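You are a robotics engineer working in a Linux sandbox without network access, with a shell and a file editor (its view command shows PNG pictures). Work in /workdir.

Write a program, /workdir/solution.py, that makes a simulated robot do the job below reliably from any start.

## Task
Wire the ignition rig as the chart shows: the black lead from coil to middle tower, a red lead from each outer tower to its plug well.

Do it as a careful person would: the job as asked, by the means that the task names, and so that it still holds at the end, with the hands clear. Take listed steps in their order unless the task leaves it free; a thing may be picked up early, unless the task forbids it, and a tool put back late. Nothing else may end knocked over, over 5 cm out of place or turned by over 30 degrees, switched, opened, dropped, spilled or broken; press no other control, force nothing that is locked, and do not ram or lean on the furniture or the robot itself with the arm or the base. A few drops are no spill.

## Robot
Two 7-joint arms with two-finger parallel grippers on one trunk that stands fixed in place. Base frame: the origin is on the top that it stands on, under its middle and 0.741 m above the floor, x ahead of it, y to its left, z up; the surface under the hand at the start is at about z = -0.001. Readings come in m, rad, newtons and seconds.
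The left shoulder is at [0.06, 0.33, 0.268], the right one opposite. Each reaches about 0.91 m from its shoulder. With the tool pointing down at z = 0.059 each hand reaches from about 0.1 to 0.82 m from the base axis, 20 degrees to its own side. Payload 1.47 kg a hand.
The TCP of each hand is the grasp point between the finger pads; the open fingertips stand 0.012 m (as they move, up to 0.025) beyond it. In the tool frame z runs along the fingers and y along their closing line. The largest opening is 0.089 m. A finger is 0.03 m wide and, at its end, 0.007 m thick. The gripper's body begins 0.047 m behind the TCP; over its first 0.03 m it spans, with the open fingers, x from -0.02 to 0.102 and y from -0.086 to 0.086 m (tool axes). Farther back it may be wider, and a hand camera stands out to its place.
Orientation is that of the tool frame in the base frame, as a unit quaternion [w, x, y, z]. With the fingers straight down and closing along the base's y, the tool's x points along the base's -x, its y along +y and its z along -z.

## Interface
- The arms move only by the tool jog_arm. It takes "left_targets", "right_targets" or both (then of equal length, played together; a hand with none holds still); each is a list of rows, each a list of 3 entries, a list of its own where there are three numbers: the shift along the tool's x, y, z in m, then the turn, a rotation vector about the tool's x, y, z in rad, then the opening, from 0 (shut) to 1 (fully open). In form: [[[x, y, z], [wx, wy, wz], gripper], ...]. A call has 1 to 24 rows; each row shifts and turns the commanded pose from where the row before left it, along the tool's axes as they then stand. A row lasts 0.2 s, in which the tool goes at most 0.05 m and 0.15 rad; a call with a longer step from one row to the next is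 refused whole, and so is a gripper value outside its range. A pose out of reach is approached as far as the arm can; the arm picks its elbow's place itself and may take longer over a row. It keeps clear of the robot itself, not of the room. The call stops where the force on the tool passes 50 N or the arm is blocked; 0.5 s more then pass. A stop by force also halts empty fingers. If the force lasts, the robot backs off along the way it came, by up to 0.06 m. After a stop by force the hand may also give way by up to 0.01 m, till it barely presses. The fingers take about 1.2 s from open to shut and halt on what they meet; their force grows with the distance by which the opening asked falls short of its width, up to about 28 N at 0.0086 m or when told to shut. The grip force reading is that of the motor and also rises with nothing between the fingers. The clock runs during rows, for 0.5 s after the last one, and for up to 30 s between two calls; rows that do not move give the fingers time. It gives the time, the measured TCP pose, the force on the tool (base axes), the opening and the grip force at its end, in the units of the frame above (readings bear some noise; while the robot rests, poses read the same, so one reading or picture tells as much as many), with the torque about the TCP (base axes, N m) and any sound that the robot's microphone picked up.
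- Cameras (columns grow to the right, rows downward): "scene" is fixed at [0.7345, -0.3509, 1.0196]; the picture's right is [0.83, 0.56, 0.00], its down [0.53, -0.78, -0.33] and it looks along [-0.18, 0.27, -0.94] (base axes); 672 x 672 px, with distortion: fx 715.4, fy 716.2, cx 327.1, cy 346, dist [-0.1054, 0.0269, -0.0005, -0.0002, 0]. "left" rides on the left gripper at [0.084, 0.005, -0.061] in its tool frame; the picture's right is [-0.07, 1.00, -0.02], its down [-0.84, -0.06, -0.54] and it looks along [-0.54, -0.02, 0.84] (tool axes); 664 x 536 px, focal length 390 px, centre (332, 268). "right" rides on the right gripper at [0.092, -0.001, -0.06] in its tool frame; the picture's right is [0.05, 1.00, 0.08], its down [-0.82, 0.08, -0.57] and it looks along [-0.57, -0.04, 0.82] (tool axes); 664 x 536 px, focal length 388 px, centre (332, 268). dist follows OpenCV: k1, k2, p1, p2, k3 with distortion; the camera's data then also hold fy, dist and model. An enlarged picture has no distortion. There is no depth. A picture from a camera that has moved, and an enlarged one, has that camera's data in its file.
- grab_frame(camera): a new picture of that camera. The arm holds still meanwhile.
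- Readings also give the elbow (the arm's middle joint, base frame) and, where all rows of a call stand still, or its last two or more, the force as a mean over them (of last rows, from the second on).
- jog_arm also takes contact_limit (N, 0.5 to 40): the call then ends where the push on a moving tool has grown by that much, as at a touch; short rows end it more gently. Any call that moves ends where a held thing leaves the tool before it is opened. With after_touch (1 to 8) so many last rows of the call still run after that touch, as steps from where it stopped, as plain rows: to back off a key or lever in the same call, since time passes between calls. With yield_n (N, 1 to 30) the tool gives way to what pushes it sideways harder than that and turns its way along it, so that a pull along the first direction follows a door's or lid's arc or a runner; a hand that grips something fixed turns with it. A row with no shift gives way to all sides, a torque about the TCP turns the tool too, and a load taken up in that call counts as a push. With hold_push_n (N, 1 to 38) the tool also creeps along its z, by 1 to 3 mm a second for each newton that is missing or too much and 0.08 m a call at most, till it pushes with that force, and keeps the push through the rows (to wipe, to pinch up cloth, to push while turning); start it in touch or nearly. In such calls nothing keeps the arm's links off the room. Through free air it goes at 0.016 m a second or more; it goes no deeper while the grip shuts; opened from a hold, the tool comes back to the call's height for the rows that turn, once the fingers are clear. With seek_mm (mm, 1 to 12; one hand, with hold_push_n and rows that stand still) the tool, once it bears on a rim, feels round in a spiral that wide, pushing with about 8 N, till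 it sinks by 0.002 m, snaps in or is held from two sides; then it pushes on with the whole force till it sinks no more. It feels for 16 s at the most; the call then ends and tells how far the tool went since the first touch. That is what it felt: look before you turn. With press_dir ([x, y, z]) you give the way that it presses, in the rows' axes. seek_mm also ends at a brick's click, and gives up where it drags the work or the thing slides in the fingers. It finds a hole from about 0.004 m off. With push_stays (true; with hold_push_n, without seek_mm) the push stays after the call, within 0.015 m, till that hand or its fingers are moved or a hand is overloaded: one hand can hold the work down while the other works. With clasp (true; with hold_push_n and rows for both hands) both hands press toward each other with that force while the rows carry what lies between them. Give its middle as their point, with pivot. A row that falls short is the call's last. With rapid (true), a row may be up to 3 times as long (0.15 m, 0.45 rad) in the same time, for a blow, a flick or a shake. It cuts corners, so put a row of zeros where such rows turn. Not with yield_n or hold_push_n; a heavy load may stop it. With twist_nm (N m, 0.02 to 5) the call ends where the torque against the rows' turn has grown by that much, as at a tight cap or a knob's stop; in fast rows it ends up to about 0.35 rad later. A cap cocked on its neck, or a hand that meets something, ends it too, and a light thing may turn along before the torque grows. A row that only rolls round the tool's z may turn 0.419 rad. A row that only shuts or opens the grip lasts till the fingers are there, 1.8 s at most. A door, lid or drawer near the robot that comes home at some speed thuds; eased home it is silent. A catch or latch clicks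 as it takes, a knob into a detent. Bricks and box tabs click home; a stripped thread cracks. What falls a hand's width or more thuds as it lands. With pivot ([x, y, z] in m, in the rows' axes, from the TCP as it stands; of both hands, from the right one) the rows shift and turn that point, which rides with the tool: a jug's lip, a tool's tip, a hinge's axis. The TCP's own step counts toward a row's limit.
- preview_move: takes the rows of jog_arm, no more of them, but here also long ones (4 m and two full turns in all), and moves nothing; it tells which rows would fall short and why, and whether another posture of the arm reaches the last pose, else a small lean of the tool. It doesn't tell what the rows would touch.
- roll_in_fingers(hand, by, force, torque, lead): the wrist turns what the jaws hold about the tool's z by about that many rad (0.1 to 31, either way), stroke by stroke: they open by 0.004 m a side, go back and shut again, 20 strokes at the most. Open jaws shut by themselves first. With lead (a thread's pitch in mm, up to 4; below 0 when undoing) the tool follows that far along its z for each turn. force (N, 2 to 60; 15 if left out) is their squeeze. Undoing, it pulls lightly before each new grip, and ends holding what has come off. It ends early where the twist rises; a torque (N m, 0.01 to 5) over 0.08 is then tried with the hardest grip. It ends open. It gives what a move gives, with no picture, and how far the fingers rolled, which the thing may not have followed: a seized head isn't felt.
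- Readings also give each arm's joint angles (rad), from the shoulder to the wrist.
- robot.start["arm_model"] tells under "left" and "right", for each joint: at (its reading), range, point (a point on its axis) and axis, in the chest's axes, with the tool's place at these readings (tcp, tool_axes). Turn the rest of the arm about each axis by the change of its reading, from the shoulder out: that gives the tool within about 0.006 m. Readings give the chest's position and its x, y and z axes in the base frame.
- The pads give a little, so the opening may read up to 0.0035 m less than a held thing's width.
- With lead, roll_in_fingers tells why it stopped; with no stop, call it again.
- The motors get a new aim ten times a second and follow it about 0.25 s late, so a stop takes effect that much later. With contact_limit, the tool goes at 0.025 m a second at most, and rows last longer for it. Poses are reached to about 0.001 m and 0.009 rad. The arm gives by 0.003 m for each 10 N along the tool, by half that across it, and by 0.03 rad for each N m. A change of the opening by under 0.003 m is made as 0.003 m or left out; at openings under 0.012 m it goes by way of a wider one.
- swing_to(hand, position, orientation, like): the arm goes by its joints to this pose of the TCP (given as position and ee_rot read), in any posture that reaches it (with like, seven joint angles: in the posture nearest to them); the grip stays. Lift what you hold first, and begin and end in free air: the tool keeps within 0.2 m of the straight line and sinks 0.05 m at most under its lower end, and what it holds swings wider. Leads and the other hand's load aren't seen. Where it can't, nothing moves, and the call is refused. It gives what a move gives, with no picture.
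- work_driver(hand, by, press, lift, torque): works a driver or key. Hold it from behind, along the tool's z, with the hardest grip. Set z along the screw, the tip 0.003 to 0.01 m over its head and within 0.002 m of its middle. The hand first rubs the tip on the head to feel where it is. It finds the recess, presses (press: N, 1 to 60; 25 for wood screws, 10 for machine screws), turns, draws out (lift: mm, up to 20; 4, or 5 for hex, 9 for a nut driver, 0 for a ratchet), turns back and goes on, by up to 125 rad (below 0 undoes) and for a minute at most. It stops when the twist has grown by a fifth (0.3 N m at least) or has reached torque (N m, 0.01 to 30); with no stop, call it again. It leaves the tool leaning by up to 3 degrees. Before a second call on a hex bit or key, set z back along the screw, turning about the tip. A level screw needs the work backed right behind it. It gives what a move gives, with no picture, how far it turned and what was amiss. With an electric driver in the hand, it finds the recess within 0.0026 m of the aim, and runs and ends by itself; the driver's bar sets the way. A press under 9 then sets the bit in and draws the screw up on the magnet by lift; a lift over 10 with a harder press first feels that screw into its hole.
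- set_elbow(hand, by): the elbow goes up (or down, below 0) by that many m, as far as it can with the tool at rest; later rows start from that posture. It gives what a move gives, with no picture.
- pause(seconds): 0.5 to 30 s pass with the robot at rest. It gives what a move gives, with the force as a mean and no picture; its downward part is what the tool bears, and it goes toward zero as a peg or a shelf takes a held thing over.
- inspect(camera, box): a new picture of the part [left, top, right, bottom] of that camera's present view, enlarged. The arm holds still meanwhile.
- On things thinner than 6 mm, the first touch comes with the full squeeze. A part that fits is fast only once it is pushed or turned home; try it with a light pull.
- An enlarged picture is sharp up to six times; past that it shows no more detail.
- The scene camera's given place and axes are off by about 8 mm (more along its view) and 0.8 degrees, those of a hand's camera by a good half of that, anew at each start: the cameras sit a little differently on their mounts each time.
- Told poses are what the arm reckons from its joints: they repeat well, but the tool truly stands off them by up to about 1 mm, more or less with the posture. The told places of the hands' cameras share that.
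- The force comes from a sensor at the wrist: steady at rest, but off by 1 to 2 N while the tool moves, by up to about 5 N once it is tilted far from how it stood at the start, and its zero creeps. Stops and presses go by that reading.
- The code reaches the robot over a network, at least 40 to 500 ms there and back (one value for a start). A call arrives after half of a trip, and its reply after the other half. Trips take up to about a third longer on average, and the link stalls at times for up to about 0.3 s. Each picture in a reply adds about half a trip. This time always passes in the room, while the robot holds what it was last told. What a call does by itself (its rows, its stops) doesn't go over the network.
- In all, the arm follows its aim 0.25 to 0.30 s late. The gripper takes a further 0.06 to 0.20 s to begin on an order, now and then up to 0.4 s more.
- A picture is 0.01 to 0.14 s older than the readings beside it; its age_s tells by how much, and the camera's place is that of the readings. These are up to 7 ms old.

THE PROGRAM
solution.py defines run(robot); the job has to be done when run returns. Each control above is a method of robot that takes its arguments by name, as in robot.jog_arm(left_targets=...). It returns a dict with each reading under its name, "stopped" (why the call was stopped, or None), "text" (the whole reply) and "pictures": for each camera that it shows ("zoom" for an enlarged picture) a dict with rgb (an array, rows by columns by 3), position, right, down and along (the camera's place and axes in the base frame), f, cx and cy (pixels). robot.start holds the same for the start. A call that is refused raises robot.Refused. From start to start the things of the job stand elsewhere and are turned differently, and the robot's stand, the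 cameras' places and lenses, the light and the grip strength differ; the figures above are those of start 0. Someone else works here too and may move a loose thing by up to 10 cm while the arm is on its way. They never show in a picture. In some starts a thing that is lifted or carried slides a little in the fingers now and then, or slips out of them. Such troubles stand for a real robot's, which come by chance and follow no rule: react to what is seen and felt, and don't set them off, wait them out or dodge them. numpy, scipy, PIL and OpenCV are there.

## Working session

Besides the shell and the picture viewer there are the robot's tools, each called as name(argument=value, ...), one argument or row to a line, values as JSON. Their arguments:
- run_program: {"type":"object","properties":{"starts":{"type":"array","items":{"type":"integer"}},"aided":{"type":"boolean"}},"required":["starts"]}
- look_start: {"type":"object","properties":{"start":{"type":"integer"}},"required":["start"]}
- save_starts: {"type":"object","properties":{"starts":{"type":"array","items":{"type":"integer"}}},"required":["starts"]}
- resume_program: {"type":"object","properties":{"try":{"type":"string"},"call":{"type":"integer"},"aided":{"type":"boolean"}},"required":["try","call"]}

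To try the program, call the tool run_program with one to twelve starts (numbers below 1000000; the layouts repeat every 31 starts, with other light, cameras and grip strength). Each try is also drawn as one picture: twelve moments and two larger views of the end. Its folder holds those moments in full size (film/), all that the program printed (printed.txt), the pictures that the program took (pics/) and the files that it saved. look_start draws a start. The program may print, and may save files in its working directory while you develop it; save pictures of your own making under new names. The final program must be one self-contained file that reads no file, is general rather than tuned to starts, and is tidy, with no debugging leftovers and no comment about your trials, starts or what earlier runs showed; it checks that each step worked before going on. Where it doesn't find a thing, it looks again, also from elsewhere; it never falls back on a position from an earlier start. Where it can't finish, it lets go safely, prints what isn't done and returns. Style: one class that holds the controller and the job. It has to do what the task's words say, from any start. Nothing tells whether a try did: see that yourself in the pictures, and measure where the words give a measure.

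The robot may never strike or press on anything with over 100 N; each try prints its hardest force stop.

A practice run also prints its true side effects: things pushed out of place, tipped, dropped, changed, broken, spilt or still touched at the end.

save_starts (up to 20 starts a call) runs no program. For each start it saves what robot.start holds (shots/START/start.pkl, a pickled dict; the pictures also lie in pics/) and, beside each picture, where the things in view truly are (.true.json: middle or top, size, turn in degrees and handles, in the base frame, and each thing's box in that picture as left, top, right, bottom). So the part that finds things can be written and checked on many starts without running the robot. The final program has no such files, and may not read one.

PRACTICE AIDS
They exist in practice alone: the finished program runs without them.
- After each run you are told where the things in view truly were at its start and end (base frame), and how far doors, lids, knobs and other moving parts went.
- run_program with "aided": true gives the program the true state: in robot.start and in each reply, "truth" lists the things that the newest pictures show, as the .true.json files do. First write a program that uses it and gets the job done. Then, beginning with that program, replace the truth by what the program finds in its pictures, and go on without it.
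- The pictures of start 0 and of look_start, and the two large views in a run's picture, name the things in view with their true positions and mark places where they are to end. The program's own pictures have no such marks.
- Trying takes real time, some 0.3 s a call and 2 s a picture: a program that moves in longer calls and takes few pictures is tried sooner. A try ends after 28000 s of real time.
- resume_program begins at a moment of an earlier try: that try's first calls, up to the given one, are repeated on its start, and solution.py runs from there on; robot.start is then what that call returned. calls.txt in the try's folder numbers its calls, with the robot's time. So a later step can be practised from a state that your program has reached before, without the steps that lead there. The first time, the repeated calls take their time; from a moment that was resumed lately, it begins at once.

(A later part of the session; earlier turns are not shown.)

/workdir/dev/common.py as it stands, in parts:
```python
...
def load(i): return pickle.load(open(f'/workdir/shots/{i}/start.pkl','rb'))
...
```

```bash
cd /workdir && ls -la . src dev runs && cat src/00_head.py src/10_control.py
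```

```text
.:
total 64
drwxr-xr-x  9 agent agent  4096 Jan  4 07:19 .
drwxr-xr-x 22 root  root   4096 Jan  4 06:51 ..
drwxr-xr-x  2 agent agent  4096 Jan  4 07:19 dev
drwxr-xr-x  2 agent agent  4096 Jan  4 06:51 pics
drwxr-xr-x 13 agent agent  4096 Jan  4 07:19 runs
drwxr-xr-x 31 agent agent  4096 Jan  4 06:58 shots
-rw-r--r--  1 agent agent 28264 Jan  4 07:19 solution.py
drwxr-xr-x  2 agent agent  4096 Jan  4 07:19 src
drwxr-xr-x  3 agent agent  4096 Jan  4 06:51 start0
drwxr-xr-x  2 agent agent  4096 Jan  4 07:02 view

dev:
total 48
drwxr-xr-x 2 agent agent 4096 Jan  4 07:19 .
drwxr-xr-x 9 agent agent 4096 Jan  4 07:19 ..
-rw-r--r-- 1 agent agent 2059 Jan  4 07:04 ba0.py
-rw-r--r-- 1 agent agent 5675 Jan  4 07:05 base.py
-rw-r--r-- 1 agent agent 2213 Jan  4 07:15 coarse.py
-rw-r--r-- 1 agent agent 1674 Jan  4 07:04 common.py
-rw-r--r-- 1 agent agent  688 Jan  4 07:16 emu.py
-rw-r--r-- 1 agent agent 1389 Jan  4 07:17 handm.py
-rw-r--r-- 1 agent agent 2227 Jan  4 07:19 harness.py
-rw-r--r-- 1 agent agent   77 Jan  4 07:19 run_calib.py
-rw-r--r-- 1 agent agent  392 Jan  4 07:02 show.py

runs:
total 52
drwxr-xr-x 13 agent agent 4096 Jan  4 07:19 .
drwxr-xr-x  9 agent agent 4096 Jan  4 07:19 ..
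drwxr-xr-x  3 agent agent 4096 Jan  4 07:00 003_start26
drwxr-xr-x  4 agent agent 4096 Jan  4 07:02 004_start1
drwxr-xr-x  4 agent agent 4096 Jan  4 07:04 005_start1
drwxr-xr-x  4 agent agent 4096 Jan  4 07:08 006_start1
drwxr-xr-x  4 agent agent 4096 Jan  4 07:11 007_start1
drwxr-xr-x  4 agent agent 4096 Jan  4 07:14 008_start1
drwxr-xr-x  4 agent agent 4096 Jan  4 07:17 009_start1
drwxr-xr-x  4 agent agent 4096 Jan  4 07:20 010_start1
drwxr-xr-x  4 agent agent 4096 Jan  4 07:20 010_start12
drwxr-xr-x  4 agent agent 4096 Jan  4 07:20 010_start15
drwxr-xr-x  4 agent agent 4096 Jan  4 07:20 010_start2

src:
total 44
drwxr-xr-x 2 agent agent  4096 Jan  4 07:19 .
drwxr-xr-x 9 agent agent  4096 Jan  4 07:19 ..
-rw-r--r-- 1 agent agent  4270 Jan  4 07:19 00_head.py
-rw-r--r-- 1 agent agent 10891 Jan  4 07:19 10_control.py
-rw-r--r-- 1 agent agent  4389 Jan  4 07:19 20_camera.py
-rw-r--r-- 1 agent agent  6410 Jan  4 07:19 30_rig.py
"""Wire the ignition rig: the black lead from coil to middle tower, then the red leads by the chart.

Each boot is found in 3D with a hand camera, gripped with the hand leaning, turned pin down
and pressed home till it clicks. Lengths are in metres, in the base frame unless said otherwise.
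"""
import itertools
from types import SimpleNamespace as Record

import cv2
import numpy as np
from scipy.optimize import least_squares, linear_sum_assignment
from scipy.spatial import cKDTree
from scipy.spatial.transform import Rotation

UP = np.array([0.0, 0.0, 1.0])
HANDS = ("left", "right")

# The rig's own frame: origin under its middle on the board, x toward the coil, z up.
SOCKETS = {
    "1": (-0.190, 0.0, 0.062), "2": (-0.130, 0.0, 0.062),
    "3": (-0.070, 0.0, 0.062), "4": (-0.010, 0.0, 0.062),
    "A": (0.061, -0.024, 0.100), "B": (0.061, 0.024, 0.100),
    "C": (0.109, 0.024, 0.100), "D": (0.109, -0.024, 0.100),
    "middle": (0.085, 0.0, 0.110), "coil": (0.195, 0.0, 0.108),
}
RIG_BOXES = [(0.0, 0.240, 0.062, 0.010), (-0.100, 0.123, 0.036, 0.062)]  # x, half x, half y, top
RIG_DRUMS = [(0.085, 0.0, 0.049, 0.083), (0.195, 0.0, 0.027, 0.096)]  # x, y, radius, top

# A boot is given by the middle of its face and by the axis along which its pin points.
PIN_LENGTH, PIN_RADIUS = 0.014, 0.0033
BARREL_LENGTH, BARREL_RADIUS = 0.026, 0.0085
BOOT_LENGTH, NECK_RADIUS = 0.045, 0.0045
CABLE_RADIUS = 0.0035
CABLE_LENGTH = {"black": 0.265, "red": 0.428}

# The hand, in the tool frame.
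OPEN, SHUT = 0.025, 0.0
FULL_OPENING = 0.089
FINGER_WIDTH = 0.030
FINGER_CORNER = np.array([-0.015, 0.0, 0.0247])
HAND_BALLS = np.array(  # x, y, z, radius
    [(x, side * y, z, radius) for side in (-1, 1) for x, y, z, radius in [
        (-0.0125, 0.0165, 0.0222, 0.0035), (0.0, 0.016, 0.021, 0.004),
        (0.0125, 0.0165, 0.0222, 0.0035), (-0.007, 0.018, 0.006, 0.008),
        (0.007, 0.018, 0.006, 0.008), (0.0, 0.018, -0.010, 0.014), (0.0, 0.026, -0.026, 0.014),
        (0.0, 0.044, -0.040, 0.009), (0.0, 0.056, -0.044, 0.008), (-0.008, 0.040, -0.058, 0.012),
        (0.008, 0.040, -0.058, 0.012), (0.0, 0.026, -0.078, 0.028), (0.0, 0.020, -0.102, 0.034),
        (0.0, 0.014, -0.130, 0.039)]]
    + [(0.0, 0.0, -0.068, 0.024), (-0.038, 0.0, -0.102, 0.025), (0.065, 0.0, -0.108, 0.016),
       (0.0, 0.0, -0.165, 0.045), (0.0, 0.0, -0.210, 0.046), (0.0, 0.0, -0.255, 0.052)])
SEED_LOW = np.array([-1.0, -0.6, -0.9, 1.0, -2.8, -1.0, -2.8])  # postures with the elbow up
SEED_HIGH = np.array([1.4, 0.8, 0.9, 2.6, 2.8, 2.0, 2.8])


def unit(v):
    return v / np.maximum(np.linalg.norm(v, axis=-1, keepdims=True), 1e-12)


def length(v):
    return np.linalg.norm(v, axis=-1)


def turn(rotvec):
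    """Rotation matrices for rotation vectors of any batch shape."""
    rotvec = np.asarray(rotvec, float)
    return Rotation.from_rotvec(rotvec.reshape(-1, 3)).as_matrix().reshape(rotvec.shape + (3,))


def turn_between(a, b):
    """The least rotation vector that takes direction a to direction b."""
    axis = np.cross(a, b)
    return unit(axis) * np.arctan2(length(axis), np.sum(a * b, axis=-1))[..., None]


def bearing(v):
    return np.arctan2(v[..., 1], v[..., 0])


def level(angle):
    """Level unit vectors with these bearings."""
    return np.stack([np.cos(angle), np.sin(angle), np.zeros_like(angle)], axis=-1)


class IgnitionJob:
    """The robot's controller and the job. A step that fails raises RuntimeError."""

    def __init__(self, robot):
        self.robot = robot
        self.now = dict(robot.start)
        self.random = np.random.default_rng(0)
        self.hand = "right"
        self.opening = dict.fromkeys(HANDS, FULL_OPENING)
        self.mount, self.mount_error = {}, {}
        for self.hand in HANDS:
            place, axes = self.pose()
            view = self.as_view(robot.start["pictures"][self.hand])
            self.mount[self.hand] = (axes.T @ (view.origin - place), axes.T @ view.axes)
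        self.rig_origin, self.rig_axes = np.zeros(3), np.eye(3)
        self.plugged = {}  # socket -> colour of the boot in it
        self.arches = {}  # first socket of a lead -> points along its cable
        self.loose = []  # boots that are in no socket
        self.chart = np.zeros((0, 3))  # points on the chart and its stand

    # ---------------------------------------------------------------- moving the arm

    def call(self, control, **arguments):
        reply = getattr(self.robot, control)(**arguments)
        self.now.update(reply)
        return reply

    def reading(self, name):
        return np.array(self.now[f"{self.hand}_{name}"], float)

    def pose(self):
        quaternion = np.roll(self.reading("ee_rot"), -1)
        return self.reading("position"), Rotation.from_quat(quaternion).as_matrix()

    def jog(self, steps, **options):
        """Send (shift, turn) steps in the tool's axes, with the opening that is set."""
        grip = self.opening[self.hand] / FULL_OPENING
        rows = [[[*map(float, shift)], [*map(float, spin)], grip] for shift, spin in steps]
        for first in range(0, len(rows), 24):
            part = {f"{self.hand}_targets": rows[first:first + 24]}
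            reply = self.call("jog_arm", **part, **options)
            if reply["stopped"]:
                break
        return reply

    def hold_still(self, rows=1, **options):
        return self.jog([(np.zeros(3), np.zeros(3))] * rows, **options)

        self.opening[self.hand] = opening
        self.hold_still()

    def follow(self, poses, pace=0.04, **options):
        """Go through the poses on straight lines; tell whether the last one was reached."""
        place, axes = self.pose()
        steps = []
        for goal, goal_axes in poses:
            spin = Rotation.from_matrix(axes.T @ goal_axes).as_rotvec()
            count = int(max(length(goal - place) / pace, length(spin) / 0.145)) + 1
            steps += [((axes @ turn(spin * k / count)).T @ (goal - place) / count, spin / count)
                      for k in range(count)]
            place, axes = goal, goal_axes
        reply = self.jog(steps + [(np.zeros(3), np.zeros(3))], **options)
        return not reply["stopped"] and length(self.pose()[0] - place) < 0.006

    def raised(self, joints, height):
        """The pose and posture after rising to a height, drawn in a little toward the shoulder."""
        places, axes, pivots, _ = self.forward(joints[None])
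        rise = max(0.0, height - places[0, 2])
        inward = (pivots[0, 0] - places[0]) * [1, 1, 0]
        path = places[0] + np.linspace(0, rise, 6)[:, None] * (UP + 0.6 * inward)
        postures, miss = self.track(joints[None], path[None], np.tile(axes, (1, 6, 1, 1)))
        return Record(pose=(path[-1], axes[0]), postures=postures[0], rise=rise, miss=miss.max())

    def travel(self, joints):
        """Swing through free air to a posture, going as high as it takes to clear the room."""
        routes = []
        for height in (0.0, 0.30, 0.38, 0.46):
            start = self.raised(self.reading("joint angles"), height)
            end = self.raised(joints, height)
            swing = np.linspace(start.postures[-1], end.postures[-1], 25)
            postures = np.vstack([start.postures, swing, end.postures])
            hard, soft = self.posture_clearance(postures)
            cost = (height + 100 * (start.miss + end.miss) + 40 * np.maximum(0.04 - hard, 0).sum()
                    + 10 * np.maximum(0.03 - soft, 0).sum())
            routes.append((cost, start, end))
        for _, start, end in sorted(routes, key=lambda route: route[0]):
            if start.rise and not self.follow([start.pose]):
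                continue
            place, axes = end.pose
            try:
                reply = self.call(
                    "swing_to", hand=self.hand, position=place.tolist(),
                    orientation=np.roll(Rotation.from_matrix(axes).as_quat(), 1).tolist(),
                    like=end.postures[-1].tolist())
            except self.robot.Refused:
                continue
            goal = self.forward(joints[None])[0][0]
            return not reply["stopped"] and self.follow([(goal, axes)])
        return False

    def park(self):
        """Bring the hand up and back to its own shoulder's side."""
        side = 1 if self.hand == "left" else -1
        self.follow([self.raised(self.reading("joint angles"), 0.38).pose])
        place, axes = np.array([0.25, side * 0.30, 0.40]), np.diag([-1.0, 1.0, -1.0])
        spins = turn(np.linspace(0, 2 * np.pi, 8, endpoint=False)[:, None] * UP) @ axes
        joints = self.best_posture(np.tile(place, (8, 1)), spins)
        return joints is not None and self.travel(joints)

    # ---------------------------------------------------------------- kinematics

    def forward(self, joints):
        """Tool places, tool axes, joint points and joint axes for a batch of postures."""
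        model = self.robot.start["arm_model"][self.hand]
        axes, shift = np.tile(np.eye(3), (len(joints), 1, 1)), np.array(self.now["chest position"])
        pivots, hinges = [], []
        for angle, point, hinge in zip((joints - model["at"]).T, np.array(model["point"]),
                                       unit(np.array(model["axis"]))):
            pivots.append(axes @ point + shift)
            hinges.append(axes @ hinge)
            axes = axes @ turn(angle[:, None] * hinge)
            shift = pivots[-1] - axes @ point
        tool = Rotation.from_matrix(np.transpose(model["tool_axes"])).as_matrix()
        return axes @ model["tcp"] + shift, axes @ tool, np.stack(pivots, 1), np.stack(hinges, 1)

    def solve(self, joints, places, axes, rounds):
        """Move postures toward poses with the least joint motion, as the arm itself does."""
        low, high = np.transpose(self.robot.start["arm_model"][self.hand]["range"])
        for _ in range(rounds):
            at, at_axes, pivots, hinges = self.forward(joints)
            spin = Rotation.from_matrix(axes @ at_axes.transpose(0, 2, 1)).as_rotvec()
            error = np.hstack([places - at, 0.3 * spin])
            jacobian = np.concatenate([np.cross(hinges, at[:, None] - pivots), 0.3 * hinges], 2)
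            normal = jacobian.transpose(0, 2, 1) @ jacobian + 1e-4 * np.eye(6)
            step = (jacobian @ np.linalg.solve(normal, error[..., None]))[..., 0]
            step /= np.maximum(1, np.abs(step).max(1, keepdims=True) / 0.5)
            joints = np.clip(joints + step, low + 0.05, high - 0.05)
        return joints, length(error)

    def seek_postures(self, places, axes, seeds):
        """Postures that reach the poses, each with the index of its pose."""
        index = np.repeat(np.arange(len(places)), seeds)
        joints = self.random.uniform(SEED_LOW, SEED_HIGH, (len(index), 7))
        joints[::seeds] = self.reading("joint angles")
        joints, miss = self.solve(joints, places[index], axes[index], 25)
        return joints[miss < 5e-4], index[miss < 5e-4]

    def track(self, joints, places, axes):
        """The postures that the arm takes along each path, and by how much it falls short."""
        postures, misses = [], []
        for k in range(places.shape[1]):
            joints, miss = self.solve(joints, places[:, k], axes[:, k], 4)
            postures.append(joints)
            misses.append(miss)
        return np.stack(postures, 1), np.stack(misses, 1)

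    def strain(self, joints):
        """How ill postures suit the arm: joints near their ends, stretched out, elbow low."""
        low, high = np.transpose(self.robot.start["arm_model"][self.hand]["range"])
        room = np.minimum(joints - low, high - joints)
        elbow = self.forward(joints)[2][:, 3, 2]
        return (40 * (np.maximum(0.4 - room, 0) ** 2).sum(1) + 8 * np.maximum(0.33 - elbow, 0)
                + 15 * np.maximum(0.85 - joints[:, 3], 0) ** 2
                + 0.5 * np.maximum(np.abs(joints[:, 2]) - 1.2, 0))

    def best_posture(self, places, axes, extra=0.0):
        """The handiest clear posture for any one of the poses, or None."""
        joints, index = self.seek_postures(places, axes, 12)
        if not len(joints):
            return None
        hard, soft = self.posture_clearance(joints)
        cost = (self.strain(joints) + 0.25 * length(joints - self.reading("joint angles"))
                + 60 * np.maximum(0.05 - np.minimum(hard, soft), 0)
                + np.broadcast_to(extra, len(places))[index] + 1000 * (hard < 0.02))
        return joints[cost.argmin()] if cost.min() < 1000 else None

    # ---------------------------------------------------------------- the room

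    def from_rig(self, points):
        return np.asarray(points) @ self.rig_axes.T + self.rig_origin

    def to_rig(self, points):
        return (points - self.rig_origin) @ self.rig_axes

    def socket(self, name):
        return self.from_rig(SOCKETS[name])

    def rig_distance(self, points):
        """Signed distance from the rig and the boots that stand in it."""
        x, y, z = np.moveaxis(self.to_rig(points), -1, 0)
        drums = RIG_DRUMS + [(a, b, 0.009, top + BARREL_LENGTH * (name in self.plugged))
                             for name, (a, b, top) in SOCKETS.items()]
        drums += [(*SOCKETS[name][:2], 0.006, SOCKETS[name][2] + BOOT_LENGTH) for name in self.plugged]
        solids = [(np.hypot(x - a, y - b) - radius, z - top) for a, b, radius, top in drums]
        solids += [(np.maximum(abs(x - a) - half_x, abs(y) - half_y), z - top)
                   for a, half_x, half_y, top in RIG_BOXES]
        return np.min([np.where((beside > 0) & (above > 0), np.hypot(beside, above),
                                np.maximum(beside, above)) for beside, above in solids], axis=0)

    @staticmethod
    def cloud_distance(cloud, points, limit=0.12):
        if not len(cloud):
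            return np.full(points.shape[:-1], limit)
        return np.minimum(cKDTree(cloud).query(points, distance_upper_bound=limit)[0], limit)

    def clearance(self, points, radii):
        """Least room between sets of balls and what is rigid, and between them and the cables."""
        trunk = np.hypot(points[..., 0], points[..., 1]) - 0.06
        hard = np.min([self.rig_distance(points), points[..., 2] - self.rig_origin[2], trunk,
                       self.cloud_distance(self.chart, points, 0.16) - 0.02], axis=0)
        soft = self.cloud_distance(np.vstack([np.zeros((0, 3)), *self.arches.values()]), points)
        return (hard - radii).min(-1), (soft - radii).min(-1) - CABLE_RADIUS

    def hand_balls(self, places, axes):
        lens, lens_axes = self.mount[self.hand]
        balls = np.vstack([HAND_BALLS, [*(lens - 0.016 * lens_axes[:, 2]), 0.022]])
        return places[..., None, :] + balls[:, :3] @ np.swapaxes(axes, -1, -2), balls[:, 3]

    def arm_balls(self, joints):
        pivots = self.forward(joints)[2]
        return np.linspace(pivots[:, 3], pivots[:, 5], 6, axis=1), 0.065

    def posture_clearance(self, joints):
        return np.minimum(self.clearance(*self.hand_balls(*self.forward(joints)[:2])),
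                          self.clearance(*self.arm_balls(joints)))
```

```bash
cd /workdir && cat src/20_camera.py src/30_rig.py dev/harness.py dev/run_calib.py dev/common.py dev/show.py
```

```text
    # ---------------------------------------------------------------- cameras

    @staticmethod
    def as_view(picture):
        axes = np.column_stack([picture["right"], picture["down"], picture["along"]])
        return Record(rgb=np.asarray(picture["rgb"]), origin=np.array(picture["position"], float),
                      axes=Rotation.from_matrix(axes).as_matrix(), bend=picture.get("dist"),
                      focal=np.array([picture["f"], picture.get("fy") or picture["f"]]),
                      centre=np.array([picture["cx"], picture["cy"]]) - 0.5)

    @staticmethod
    def corrected(view, error):
        """The view with its camera shifted and turned, in the camera's own axes."""
        return Record(**{**vars(view), "origin": view.origin + view.axes @ error[:3],
                         "axes": view.axes @ turn(error[3:])})

    @staticmethod
    def project(view, points):
        """Pixels and depths of points; what lies far outside the view lands off the picture."""
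        local = (points - view.origin) @ view.axes
        depth = np.maximum(local[..., 2], 1e-4)
        flat = np.clip(local[..., :2] / depth[..., None], -1.5, 1.5)
        if view.bend is not None:
            square = (flat ** 2).sum(-1, keepdims=True)
            flat = flat * (1 + view.bend[0] * square + view.bend[1] * square ** 2)
        return view.centre + view.focal * flat, depth

    @staticmethod
    def rays(view, pixels):
        """Directions through pixels of a view without distortion, scaled to a depth of one."""
        flat = (pixels - view.centre) / view.focal
        return np.concatenate([flat, np.ones_like(flat[..., :1])], -1) @ view.axes.T

    @staticmethod
    def in_picture(view, pixels, margin=0):
        size = np.array(view.rgb.shape[1::-1]) - 1
        return ((pixels >= margin) & (pixels <= size - margin)).all(-1)

    @staticmethod
    def sample(image, pixels):
        """Interpolated values of an image at pixels of any batch shape; zero outside it."""
        flat = pixels.reshape(-1, 2).astype(np.float32)
        grid = np.vstack([flat, np.zeros((1024 - len(flat) % 1024, 2), np.float32)])
        values = cv2.remap(image, grid.reshape(-1, 1024, 2), None, cv2.INTER_LINEAR)
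        return values.reshape(len(grid), -1)[:len(flat)].reshape(pixels.shape[:-1] + image.shape[2:])

    def picture(self, around=None, span=0.1):
        """A view from the hand; with around, one enlarged to about that span round that point."""
        if around is None:
            picture = self.call("grab_frame", camera=self.hand)["pictures"][self.hand]
        else:
            (place, axes), (lens, lens_axes) = self.pose(), self.mount[self.hand]
            whole = self.as_view(self.robot.start["pictures"][self.hand])
            whole.origin, whole.axes = place + axes @ lens, axes @ lens_axes
            pixel, depth = self.project(whole, around)
            size = np.array(whole.rgb.shape[1::-1])
            half = size / 2 * np.clip(span * whole.focal[1] / depth / size[1], 1 / 6, 1)
            pixel = np.clip(pixel, half, size - half)
            box = np.r_[pixel - half, pixel + half].round().astype(int).tolist()
            picture = self.call("inspect", camera=self.hand, box=box)["pictures"]["zoom"]
        return self.corrected(self.as_view(picture), self.mount_error.get(self.hand, np.zeros(6)))

    def look(self, target, eye):
        """A view of a point from the eye, or from as near to the eye as the arm gets; or None."""
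        lens, lens_axes = self.mount[self.hand]
        above_shoulder = self.forward(self.reading("joint angles")[None])[2][0, 0] + [0.3, 0, 0.2]
        places, axes, extra = [], [], []
        for share, roll in itertools.product((0, 0.2, 0.4, 0.7), np.arange(12) * np.pi / 6):
            origin = eye + share * (above_shoulder - eye)
            camera = turn(turn_between(-UP, unit(target - origin))) @ np.diag([1.0, -1.0, -1.0])
            tool = camera @ turn(roll * UP) @ turn([-0.12, 0, 0]) @ lens_axes.T
            places.append(origin - tool @ lens)
            axes.append(tool)
            extra.append(20 * length(origin - eye) + 1 + tool[2, 2])
        for _ in range(2):
            joints = self.best_posture(np.array(places), np.array(axes), np.array(extra))
            if joints is not None and self.travel(joints):
                return self.picture()
        return None

    # ---------------------------------------------------------------- finding the rig

    def spot_rig(self, views):
        """Place the rig roughly, where a red disc lies on a blue plate in the views laid flat."""
        cell = 0.005
        x, y = np.meshgrid(np.arange(0, 1.1, cell), np.arange(-0.8, 0.8, cell))
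        plate_plane, cap_plane = (np.dstack([x, y, np.full_like(x, z)]) for z in (0.012, 0.075))
        blue = red = 0
        for view in views:
            r, g, b = cv2.split(np.log(cv2.GaussianBlur(np.float32(view.rgb), (0, 0), 1.2) + 8))
            blue += self.sample(np.clip((b - r - 0.05) / 0.5, 0, 1), self.project(view, plate_plane)[0])
            red += self.sample(np.clip((r - g - abs(g - b) - 0.1) / 0.4, 0, 1),
                               self.project(view, cap_plane)[0])

        def contrast(image, inside, outside):
            kernel = np.float32(inside / inside.sum() - outside / outside.sum())
            return np.maximum(cv2.filter2D(image, -1, kernel, borderType=cv2.BORDER_CONSTANT), 0)

        around = np.dstack(np.meshgrid(*[np.arange(-70, 71) * cell] * 2, [0.0]))
        from_cap, cap_x = length(around), SOCKETS["middle"][0]
        cap = contrast(red, from_cap < 0.044, (from_cap > 0.055) & (from_cap < 0.075))
        best = -1.0
        for yaw in np.radians(np.arange(0, 360, 2)):
            along, across, _ = np.moveaxis(around @ turn(yaw * UP) + [cap_x, 0, 0], -1, 0)
            plate, cover = (np.maximum(abs(along - a) - half_x, abs(across) - half_y)
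                            for a, half_x, half_y, _ in RIG_BOXES)
            score = cap * contrast(blue, (plate < 0) & (cover > 0) & (from_cap > 0.047),
                                   (plate > 0) & (plate < 0.03))
            if score.max() > best:
                best, self.rig_axes = score.max(), turn(yaw * UP)
                middle = np.array([x.flat[score.argmax()], y.flat[score.argmax()], 0.0])
                self.rig_origin = middle - cap_x * self.rig_axes[:, 0]

    def find_holes(self, view, wells):
        """Pixels of what looks like a plug well's dark hole, or like a tower's bright rim."""
        cell, half = 0.0004, 18
        x, y = np.meshgrid(np.arange(-0.26, 0.26, cell), np.arange(-0.09, 0.09, cell))
        plane = self.from_rig(np.dstack([x, y, np.full_like(x, SOCKETS["1" if wells else "A"][2])]))
        pixels = np.float32(self.project(view, plane)[0])
        flat = cv2.GaussianBlur(self.sample(np.float32(view.rgb[..., 1]), pixels), (0, 0), 0.8)
        radius = np.hypot(*np.mgrid[-half:half + 1, -half:half + 1]) * cell
        pattern = (radius > 0.0037) & (wells | (radius < 0.0047))
        match = cv2.matchTemplate(flat, cv2.GaussianBlur(np.float32(pattern), (0, 0), 1.3),
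                                  cv2.TM_CCOEFF_NORMED)
        match = np.pad(match, half)
        holes = []
        for row, col in np.argwhere((match > 0.5) & (match == cv2.dilate(match, np.ones((25, 25))))):
            weight = np.maximum(match[row - 2:row + 3, col - 2:col + 3] - 0.85 * match[row, col], 0)
            holes.append(np.tensordot(weight, pixels[row - 2:row + 3, col - 2:col + 3]) / weight.sum())
        holes = np.reshape(holes, (-1, 2))
        return holes[self.in_picture(view, holes, 12)]

    def match_sockets(self, view):
        """Name the holes in a view by fitting the rig's whole pattern to them."""
        steps = np.arange(-0.04, 0.041, 0.004)
        trials = np.array([*itertools.product(steps, steps, steps[4:-4:2], np.arange(-0.1, 0.101, 0.02))])
        points = np.array([*SOCKETS.values()]) @ turn(trials[:, 3:] * UP) + trials[:, None, :3]
        pixels, depth = self.project(view, self.from_rig(points))
        holes = {wells: self.find_holes(view, wells) for wells in (False, True)}
        gaps = np.stack([self.cloud_distance(holes[name.isdigit()], pixels[:, k], 100.0)
                         for k, name in enumerate(SOCKETS)], 1) * depth / view.focal[0]
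        best = (np.minimum(gaps, 0.006) ** 2).sum(1).argmin()
        return {name: min(holes[name.isdigit()], key=lambda hole: length(hole - pixels[best, k]))
                for k, name in enumerate(SOCKETS) if gaps[best, k] < 0.0045}

    def calibrate(self):
        """Fit the rig's place and the hand camera's seat to the sockets, seen from five sides."""
        self.mount_error.pop(self.hand, None)
        sightings = []

        def residuals(x):
            return np.concatenate([x[4:] * np.repeat([100, 60], 3)] + [
                self.project(self.corrected(view, x[4:]), x[:3] + turn(x[3] * UP) @ SOCKETS[name])[0]
                - pixel for view, name, pixel in sightings])

        for eye in [(0, 0, 0.30), (0.14, 0, 0.22), (0, 0.15, 0.21), (-0.15, 0, 0.21), (0, -0.15, 0.21)]:
            target = self.from_rig((0.02, 0.0, 0.08))
            view = self.look(target, target + eye)
            found = self.match_sockets(view) if view else {}
            if len(found) >= 6:
                sightings += [(view, name, pixel) for name, pixel in found.items()]
                guess = np.r_[self.rig_origin, bearing(self.rig_axes[:, 0]), np.zeros(6)]
                fit = least_squares(residuals, guess, loss="soft_l1", x_scale=0.01)
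                self.rig_origin, self.rig_axes = fit.x[:3], turn(fit.x[3] * UP)
        if len(sightings) < 24 or np.median(np.abs(fit.fun)) > 1.0:
            return False
        self.mount_error[self.hand] = fit.x[4:]
        return True

    def find_rig(self):
        """Find the rig and take the arm on its side for the work; the other one is parked."""
        views = [self.as_view(picture) for picture in self.robot.start["pictures"].values()]
        for reach in (0.45, 0.6, 0.3):
            self.spot_rig(views)
            self.hand, worker = HANDS if self.rig_origin[1] < 0 else HANDS[::-1]
            self.park()
            self.hand = worker
            self.set_grip(OPEN)
            if self.calibrate():
                return
            self.park()
            views = []
            for self.hand, side in zip(HANDS, (0.25, -0.25)):
                views.append(self.look(np.array([reach + 0.1, side, 0.0]), np.array([reach, side, 0.5])))
                self.park()
            views.append(self.as_view(self.call("grab_frame", camera="scene")["pictures"]["scene"]))
            views = [view for view in views if view]
        raise RuntimeError("the rig was not found")



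# ======================= development harness =======================
import pickle, time
class Dev(IgnitionJob):
    def __init__(self, robot):
        self.log=[]; self.t0=time.time(); self.tag='start'; self.ncall=0; self.states={}
        super().__init__(robot)
    def say(self,*a):
        print(f"[{self.ncall} t={self.now['t']:.0f} r={time.time()-self.t0:.0f} c={time.process_time():.0f}]",*a,flush=True)
    def call(self, control, **k):
        try: o=super().call(control,**k)
        except self.robot.Refused as e:
            self.say('REFUSED',control,e); raise
        self.ncall+=1
        if o.get('stopped') or o.get('heard'): self.say(control,'STOP' if o.get('stopped') else '',o.get('stopped'),'heard',o.get('heard'),'F',self.reading('contact_force'),'at',self.mm(self.to_rig(self.pose()[0])))
        if control=='swing_to' and np.abs(self.reading('joint angles')-k['like']).max()>.35: self.say('SWING DIFFERS',np.round(k['like'],2),self.reading('joint angles'))
        for name,p in (o.get('pictures') or {}).items():
            self.log.append(dict(call=self.ncall,tag=self.tag,name=name,cam=k.get('camera'),pic={a:b for a,b in p.items() if a!='rgb'},truth=o.get('truth'),pose=self.pose(),q=self.reading('joint angles'),width=float(self.reading('grip_width')),state=self.state()))
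        return o
    def mm(self,v): return np.round(np.asarray(v)*1000,1).tolist()
    def state(self):
        return pickle.dumps({k:v for k,v in vars(self).items() if k not in('robot','now','log','t0','tag','ncall','states')})
    def dump(self):
        pickle.dump(self.log,open('log.pkl','wb'))
    def calibrate(self):
        self.tag='calib'; ok=super().calibrate()
        self.say('calib',ok,self.hand,self.mm(self.rig_origin),round(np.degrees(bearing(self.rig_axes[:,0])),2),self.mm(self.mount_error.get(self.hand,0)))
        t=[x for l in self.log for x in (l['truth'] or []) if x['name']=='ignition rig']
        if t: self.say('  rig err',self.mm(self.rig_origin-[*t[0]['centre'][:2],t[0]['foot_top_z'][0]]))
        return ok
    def match_sockets(self,view):
        f=super().match_sockets(view); self.say('sockets',len(f),[n for n in SOCKETS if n not in f],self.reading('joint angles')); return f
def run(robot):
    j=Dev(robot)
    try: j.find_rig()
    finally: j.dump()
import cv2, numpy as np, pickle, json, glob, os
def starts():
    return sorted(int(os.path.basename(p)) for p in glob.glob('/workdir/shots/*') if os.path.exists(p+'/start.pkl'))
def load(i): return pickle.load(open(f'/workdir/shots/{i}/start.pkl','rb'))
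def truth(i,cam='scene'): return json.load(open(f'/workdir/shots/{i}/pics/000_{cam}.true.json'))['things']
def project(p,P):
    P=np.asarray(P,float); d=P-p['position']
    x=d@np.array(p['right']); y=d@np.array(p['down']); z=d@np.array(p['along'])
    x=x/z;y=y/z
    if p.get('dist') is not None:
        k1,k2,p1,p2,k3=p['dist']; r=x*x+y*y; g=1+k1*r+k2*r*r+k3*r**3
        x,y=x*g+2*p1*x*y+p2*(r+2*x*x), y*g+p1*(r+2*y*y)+2*p2*x*y
    return np.stack([p['cx']+p['f']*x,p['cy']+p.get('fy',p['f'])*y],-1)
def rect(p,o,u,v,nu,nv):
    a,b=np.meshgrid(np.arange(nu),np.arange(nv))
    P=np.array(o)+a[...,None]*np.array(u)+b[...,None]*np.array(v)
    m=project(p,P).astype(np.float32)
    return cv2.remap(p['rgb'],m[...,0],m[...,1],cv2.INTER_CUBIC)
def grid(ims,n,path):
    h=max(i.shape[0] for i in ims); w=max(i.shape[1] for i in ims)
    out=np.zeros((h*((len(ims)+n-1)//n),w*n,3),np.uint8)
    for k,i in enumerate(ims):
        if i.ndim==2: i=np.dstack([i]*3)
        out[k//n*h:k//n*h+i.shape[0],k%n*w:k%n*w+i.shape[1]]=i
    cv2.imwrite(path,out[...,::-1])
def pic(path):
    path=path.replace('.png','')
    p={k:(np.array(v) if isinstance(v,list) else v) for k,v in json.load(open(path+'.json')).items()}
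    p['rgb']=cv2.imread(path+'.png')[...,::-1].copy(); return p
def ray(p,uv):
    d=p['along']+p['right']*(uv[0]-p['cx'])/p['f']+p['down']*(uv[1]-p['cy'])/p.get('fy',p['f']); return d/np.linalg.norm(d)
import sys; sys.path.insert(0,'/workdir/dev')
from common import *
n=int(sys.argv[1]); sc=float(sys.argv[2]); ims=[]
for f in sys.argv[3:]:
    im=cv2.imread(f)[...,::-1].copy(); im=cv2.resize(im,None,fx=sc,fy=sc,interpolation=cv2.INTER_AREA if sc<1 else cv2.INTER_CUBIC)
    cv2.putText(im,os.path.basename(f)[:-4],(3,14),0,.45,(0,255,0),1); ims.append(im)
grid(ims,n,'/workdir/view/m.png')
```

```bash
cd /workdir && for d in runs/00[4-9]* runs/010_start1; do echo $d; ls $d; ls $d/pics | grep png | tr '\n' ' '; echo; done; cat runs/010_start1/printed.txt; python -c "
import pickle
l=pickle.load(open('runs/010_start1/log.pkl','rb'))
print(l[0]['truth'])"
```

```text
runs/004_start1
calls.txt
film
film.png
pics
printed.txt
solution.py
000_left.png 000_right.png 000_scene.png 003_right.png 006_right.png 008_right.png 009_zoom.png 011_right.png 
runs/005_start1
calls.txt
film
film.png
pics
printed.txt
solution.py
000_left.png 000_right.png 000_scene.png 005_right.png 007_right.png 010_right.png 012_right.png 014_right.png 018_right.png 019_zoom.png 028_zoom.png 029_right.png 036_right.png 038_right.png 041_right.png 042_zoom.png 044_right.png 045_zoom.png 047_zoom.png 
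runs/006_start1
calls.txt
film
film.png
pics
printed.txt
solution.py
000_left.png 000_right.png 000_scene.png 014_right.png 016_right.png 019_right.png 020_zoom.png 022_right.png 023_zoom.png 026_zoom.png 028_zoom.png 031_zoom.png 032_right.png 
runs/007_start1
calls.txt
film
film.png
pics
printed.txt
solution.py
023_right.png 027_scene.png 028_right.png 030_right.png 031_zoom.png 032_zoom.png 048_right.png 049_zoom.png 050_zoom.png 051_zoom.png 
runs/008_start1
calls.txt
film
film.png
pics
printed.txt
solution.py
032_right.png 033_scene.png 037_zoom.png 044_zoom.png 047_zoom.png 050_zoom.png 
runs/009_start1
calls.txt
film
film.png
pics
printed.txt
solution.py
000_left.png 000_right.png 000_scene.png 005_zoom.png 007_zoom.png 010_zoom.png 011_zoom.png 
runs/010_start1
calls.txt
film
film.png
log.pkl
pics
printed.txt
solution.py
000_left.png 000_right.png 000_scene.png 009_right.png 012_right.png 016_right.png 020_right.png 024_right.png 
[7 t=13 r=15 c=1] sockets 10 [] [ 1.136 -0.375 -1.114  2.138 -0.024  0.899 -1.03 ]
[10 t=17 r=20 c=2] sockets 9 ['coil'] [ 0.705  0.489 -0.764  1.447  0.258  1.489 -0.086]
[13 t=20 r=25 c=2] sockets 10 [] [ 0.798  0.188 -0.508  1.806 -0.14   1.166 -1.237]
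[16 t=24 r=31 c=2] sockets 7 ['1', '2', 'coil'] [ 1.049 -0.499 -0.946  2.382 -0.243  0.756 -2.447]
[19 t=29 r=37 c=3] sockets 8 ['4', 'coil'] [ 0.628 -0.326 -0.883  2.47   0.592  0.663 -0.569]
[19 t=29 r=37 c=3] calib True right [538.8, -260.4, 3.1] 4.55 [2.4, -1.1, -4.5, 2.2, 6.0, -6.2]
[19 t=29 r=37 c=3]   rig err [-0.2, 0.6, 2.1]
[{'name': 'coil lead', 'centre': [0.531, -0.166, 0.005], 'corners': [[0.661, -0.155, 0.009], [0.401, -0.176, 0.009], [0.401, -0.176, 0.009], [0.661, -0.155, 0.009]], 'top_z': 0.009}, {'name': 'black lead boot', 'centre': [0.371, -0.178, 0.009], 'size': [0.017, 0.017, 0.056], 'yaw': 97.0, 'tilt': 90, 'foot_top_z': [0.001, 0.018]}, {'name': 'black lead boot', 'centre': [0.69, -0.153, 0.009], 'size': [0.017, 0.017, 0.056], 'yaw': -89.0, 'tilt': 90, 'foot_top_z': [0.001, 0.018]}, {'name': 'red plug lead', 'centre': [0.444, -0.145, 0.005], 'corners': [[0.653, -0.128, 0.009], [0.235, -0.162, 0.009], [0.235, -0.162, 0.009], [0.653, -0.128, 0.009]], 'top_z': 0.009}, {'name': 'red lead boot', 'centre': [0.205, -0.165, 0.009], 'size': [0.017, 0.017, 0.056], 'yaw': -92.0, 'tilt': 90, 'foot_top_z': [0.001, 0.018]}, {'name': 'red lead boot', 'centre': [0.683, -0.126, 0.009], 'size': [0.017, 0.017, 0.056], 'yaw': -97.0, 'tilt': 90, 'foot_top_z': [0.001, 0.018]}, {'name': 'red plug lead', 'centre': [0.611, -0.105, 0.005], 'corners': [[0.821, -0.088, 0.009], [0.402, -0.122, 0.009], [0.402, -0.122, 0.009], [0.821, -0.088, 0.009]], 'top_z': 0.009}, {'name': 'red lead boot', 'centre': [0.372, -0.124, 0.009], 'size': [0.017, 0.017, 0.056], 'yaw': -105.0, 'tilt': 90, 'foot_top_z': [0.001, 0.018]}, {'name': 'red lead boot', 'centre': [0.851, -0.085, 0.009], 'size': [0.017, 0.017, 0.056], 'yaw': 112.0, 'tilt': 90, 'foot_top_z': [0.001, 0.018]}, {'name': 'red plug lead',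 'centre': [0.44, -0.092, 0.005], 'corners': [[0.649, -0.075, 0.009], [0.23, -0.108, 0.009], [0.23, -0.108, 0.009], [0.649, -0.075, 0.009]], 'top_z': 0.009}, {'name': 'red lead boot', 'centre': [0.2, -0.111, 0.009], 'size': [0.017, 0.017, 0.056], 'yaw': -92.0, 'tilt': 90, 'foot_top_z': [0.001, 0.018]}, {'name': 'red lead boot', 'centre': [0.679, -0.072, 0.009], 'size': [0.017, 0.017, 0.056], 'yaw': -97.0, 'tilt': 90, 'foot_top_z': [0.001, 0.018]}, {'name': 'red plug lead', 'centre': [0.607, -0.051, 0.005], 'corners': [[0.816, -0.034, 0.009], [0.398, -0.068, 0.009], [0.398, -0.068, 0.009], [0.816, -0.034, 0.009]], 'top_z': 0.009}, {'name': 'red lead boot', 'centre': [0.368, -0.07, 0.009], 'size': [0.017, 0.017, 0.056], 'yaw': -105.0, 'tilt': 90, 'foot_top_z': [0.001, 0.018]}, {'name': 'red lead boot', 'centre': [0.846, -0.032, 0.009], 'size': [0.017, 0.017, 0.056], 'yaw': 112.0, 'tilt': 90, 'foot_top_z': [0.001, 0.018]}, {'name': 'ignition rig', 'centre': [0.539, -0.261, 0.057], 'size': [0.48, 0.124, 0.112], 'yaw': 5.0, 'tilt': 0, 'foot_top_z': [0.001, 0.113]}]
```

View /workdir/start0/pics/000_scene.png

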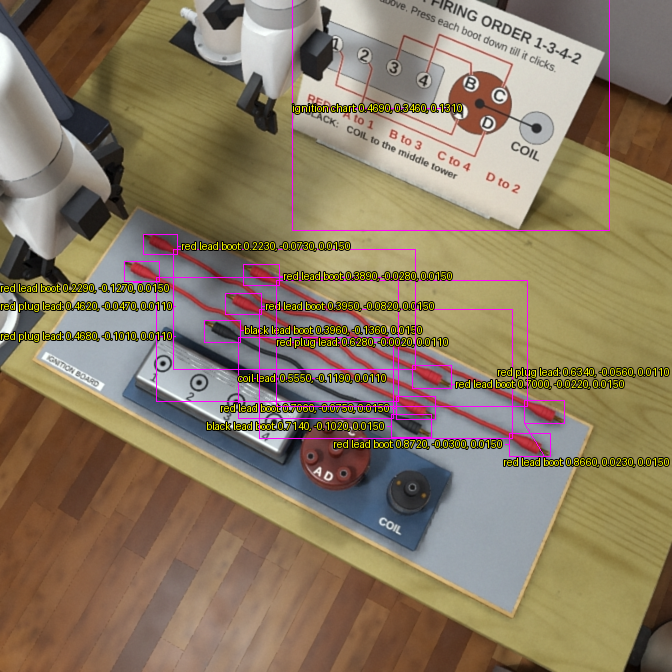

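```bash
cd /workdir && python dev/show.py 3 0.7 runs/007_start1/pics/{023_right,027_scene,028_right,030_right,031_zoom,048_right}.png runs/008_start1/pics/{032_right,033_scene,037_zoom}.png && cp view/m.png view/m1.png; python dev/show.py 3 0.7 runs/010_start1/pics/0{09,12,16,20,24}_right.png runs/006_start1/pics/020_zoom.png; cp view/m.png view/m2.png
```

```text
(no output)
```

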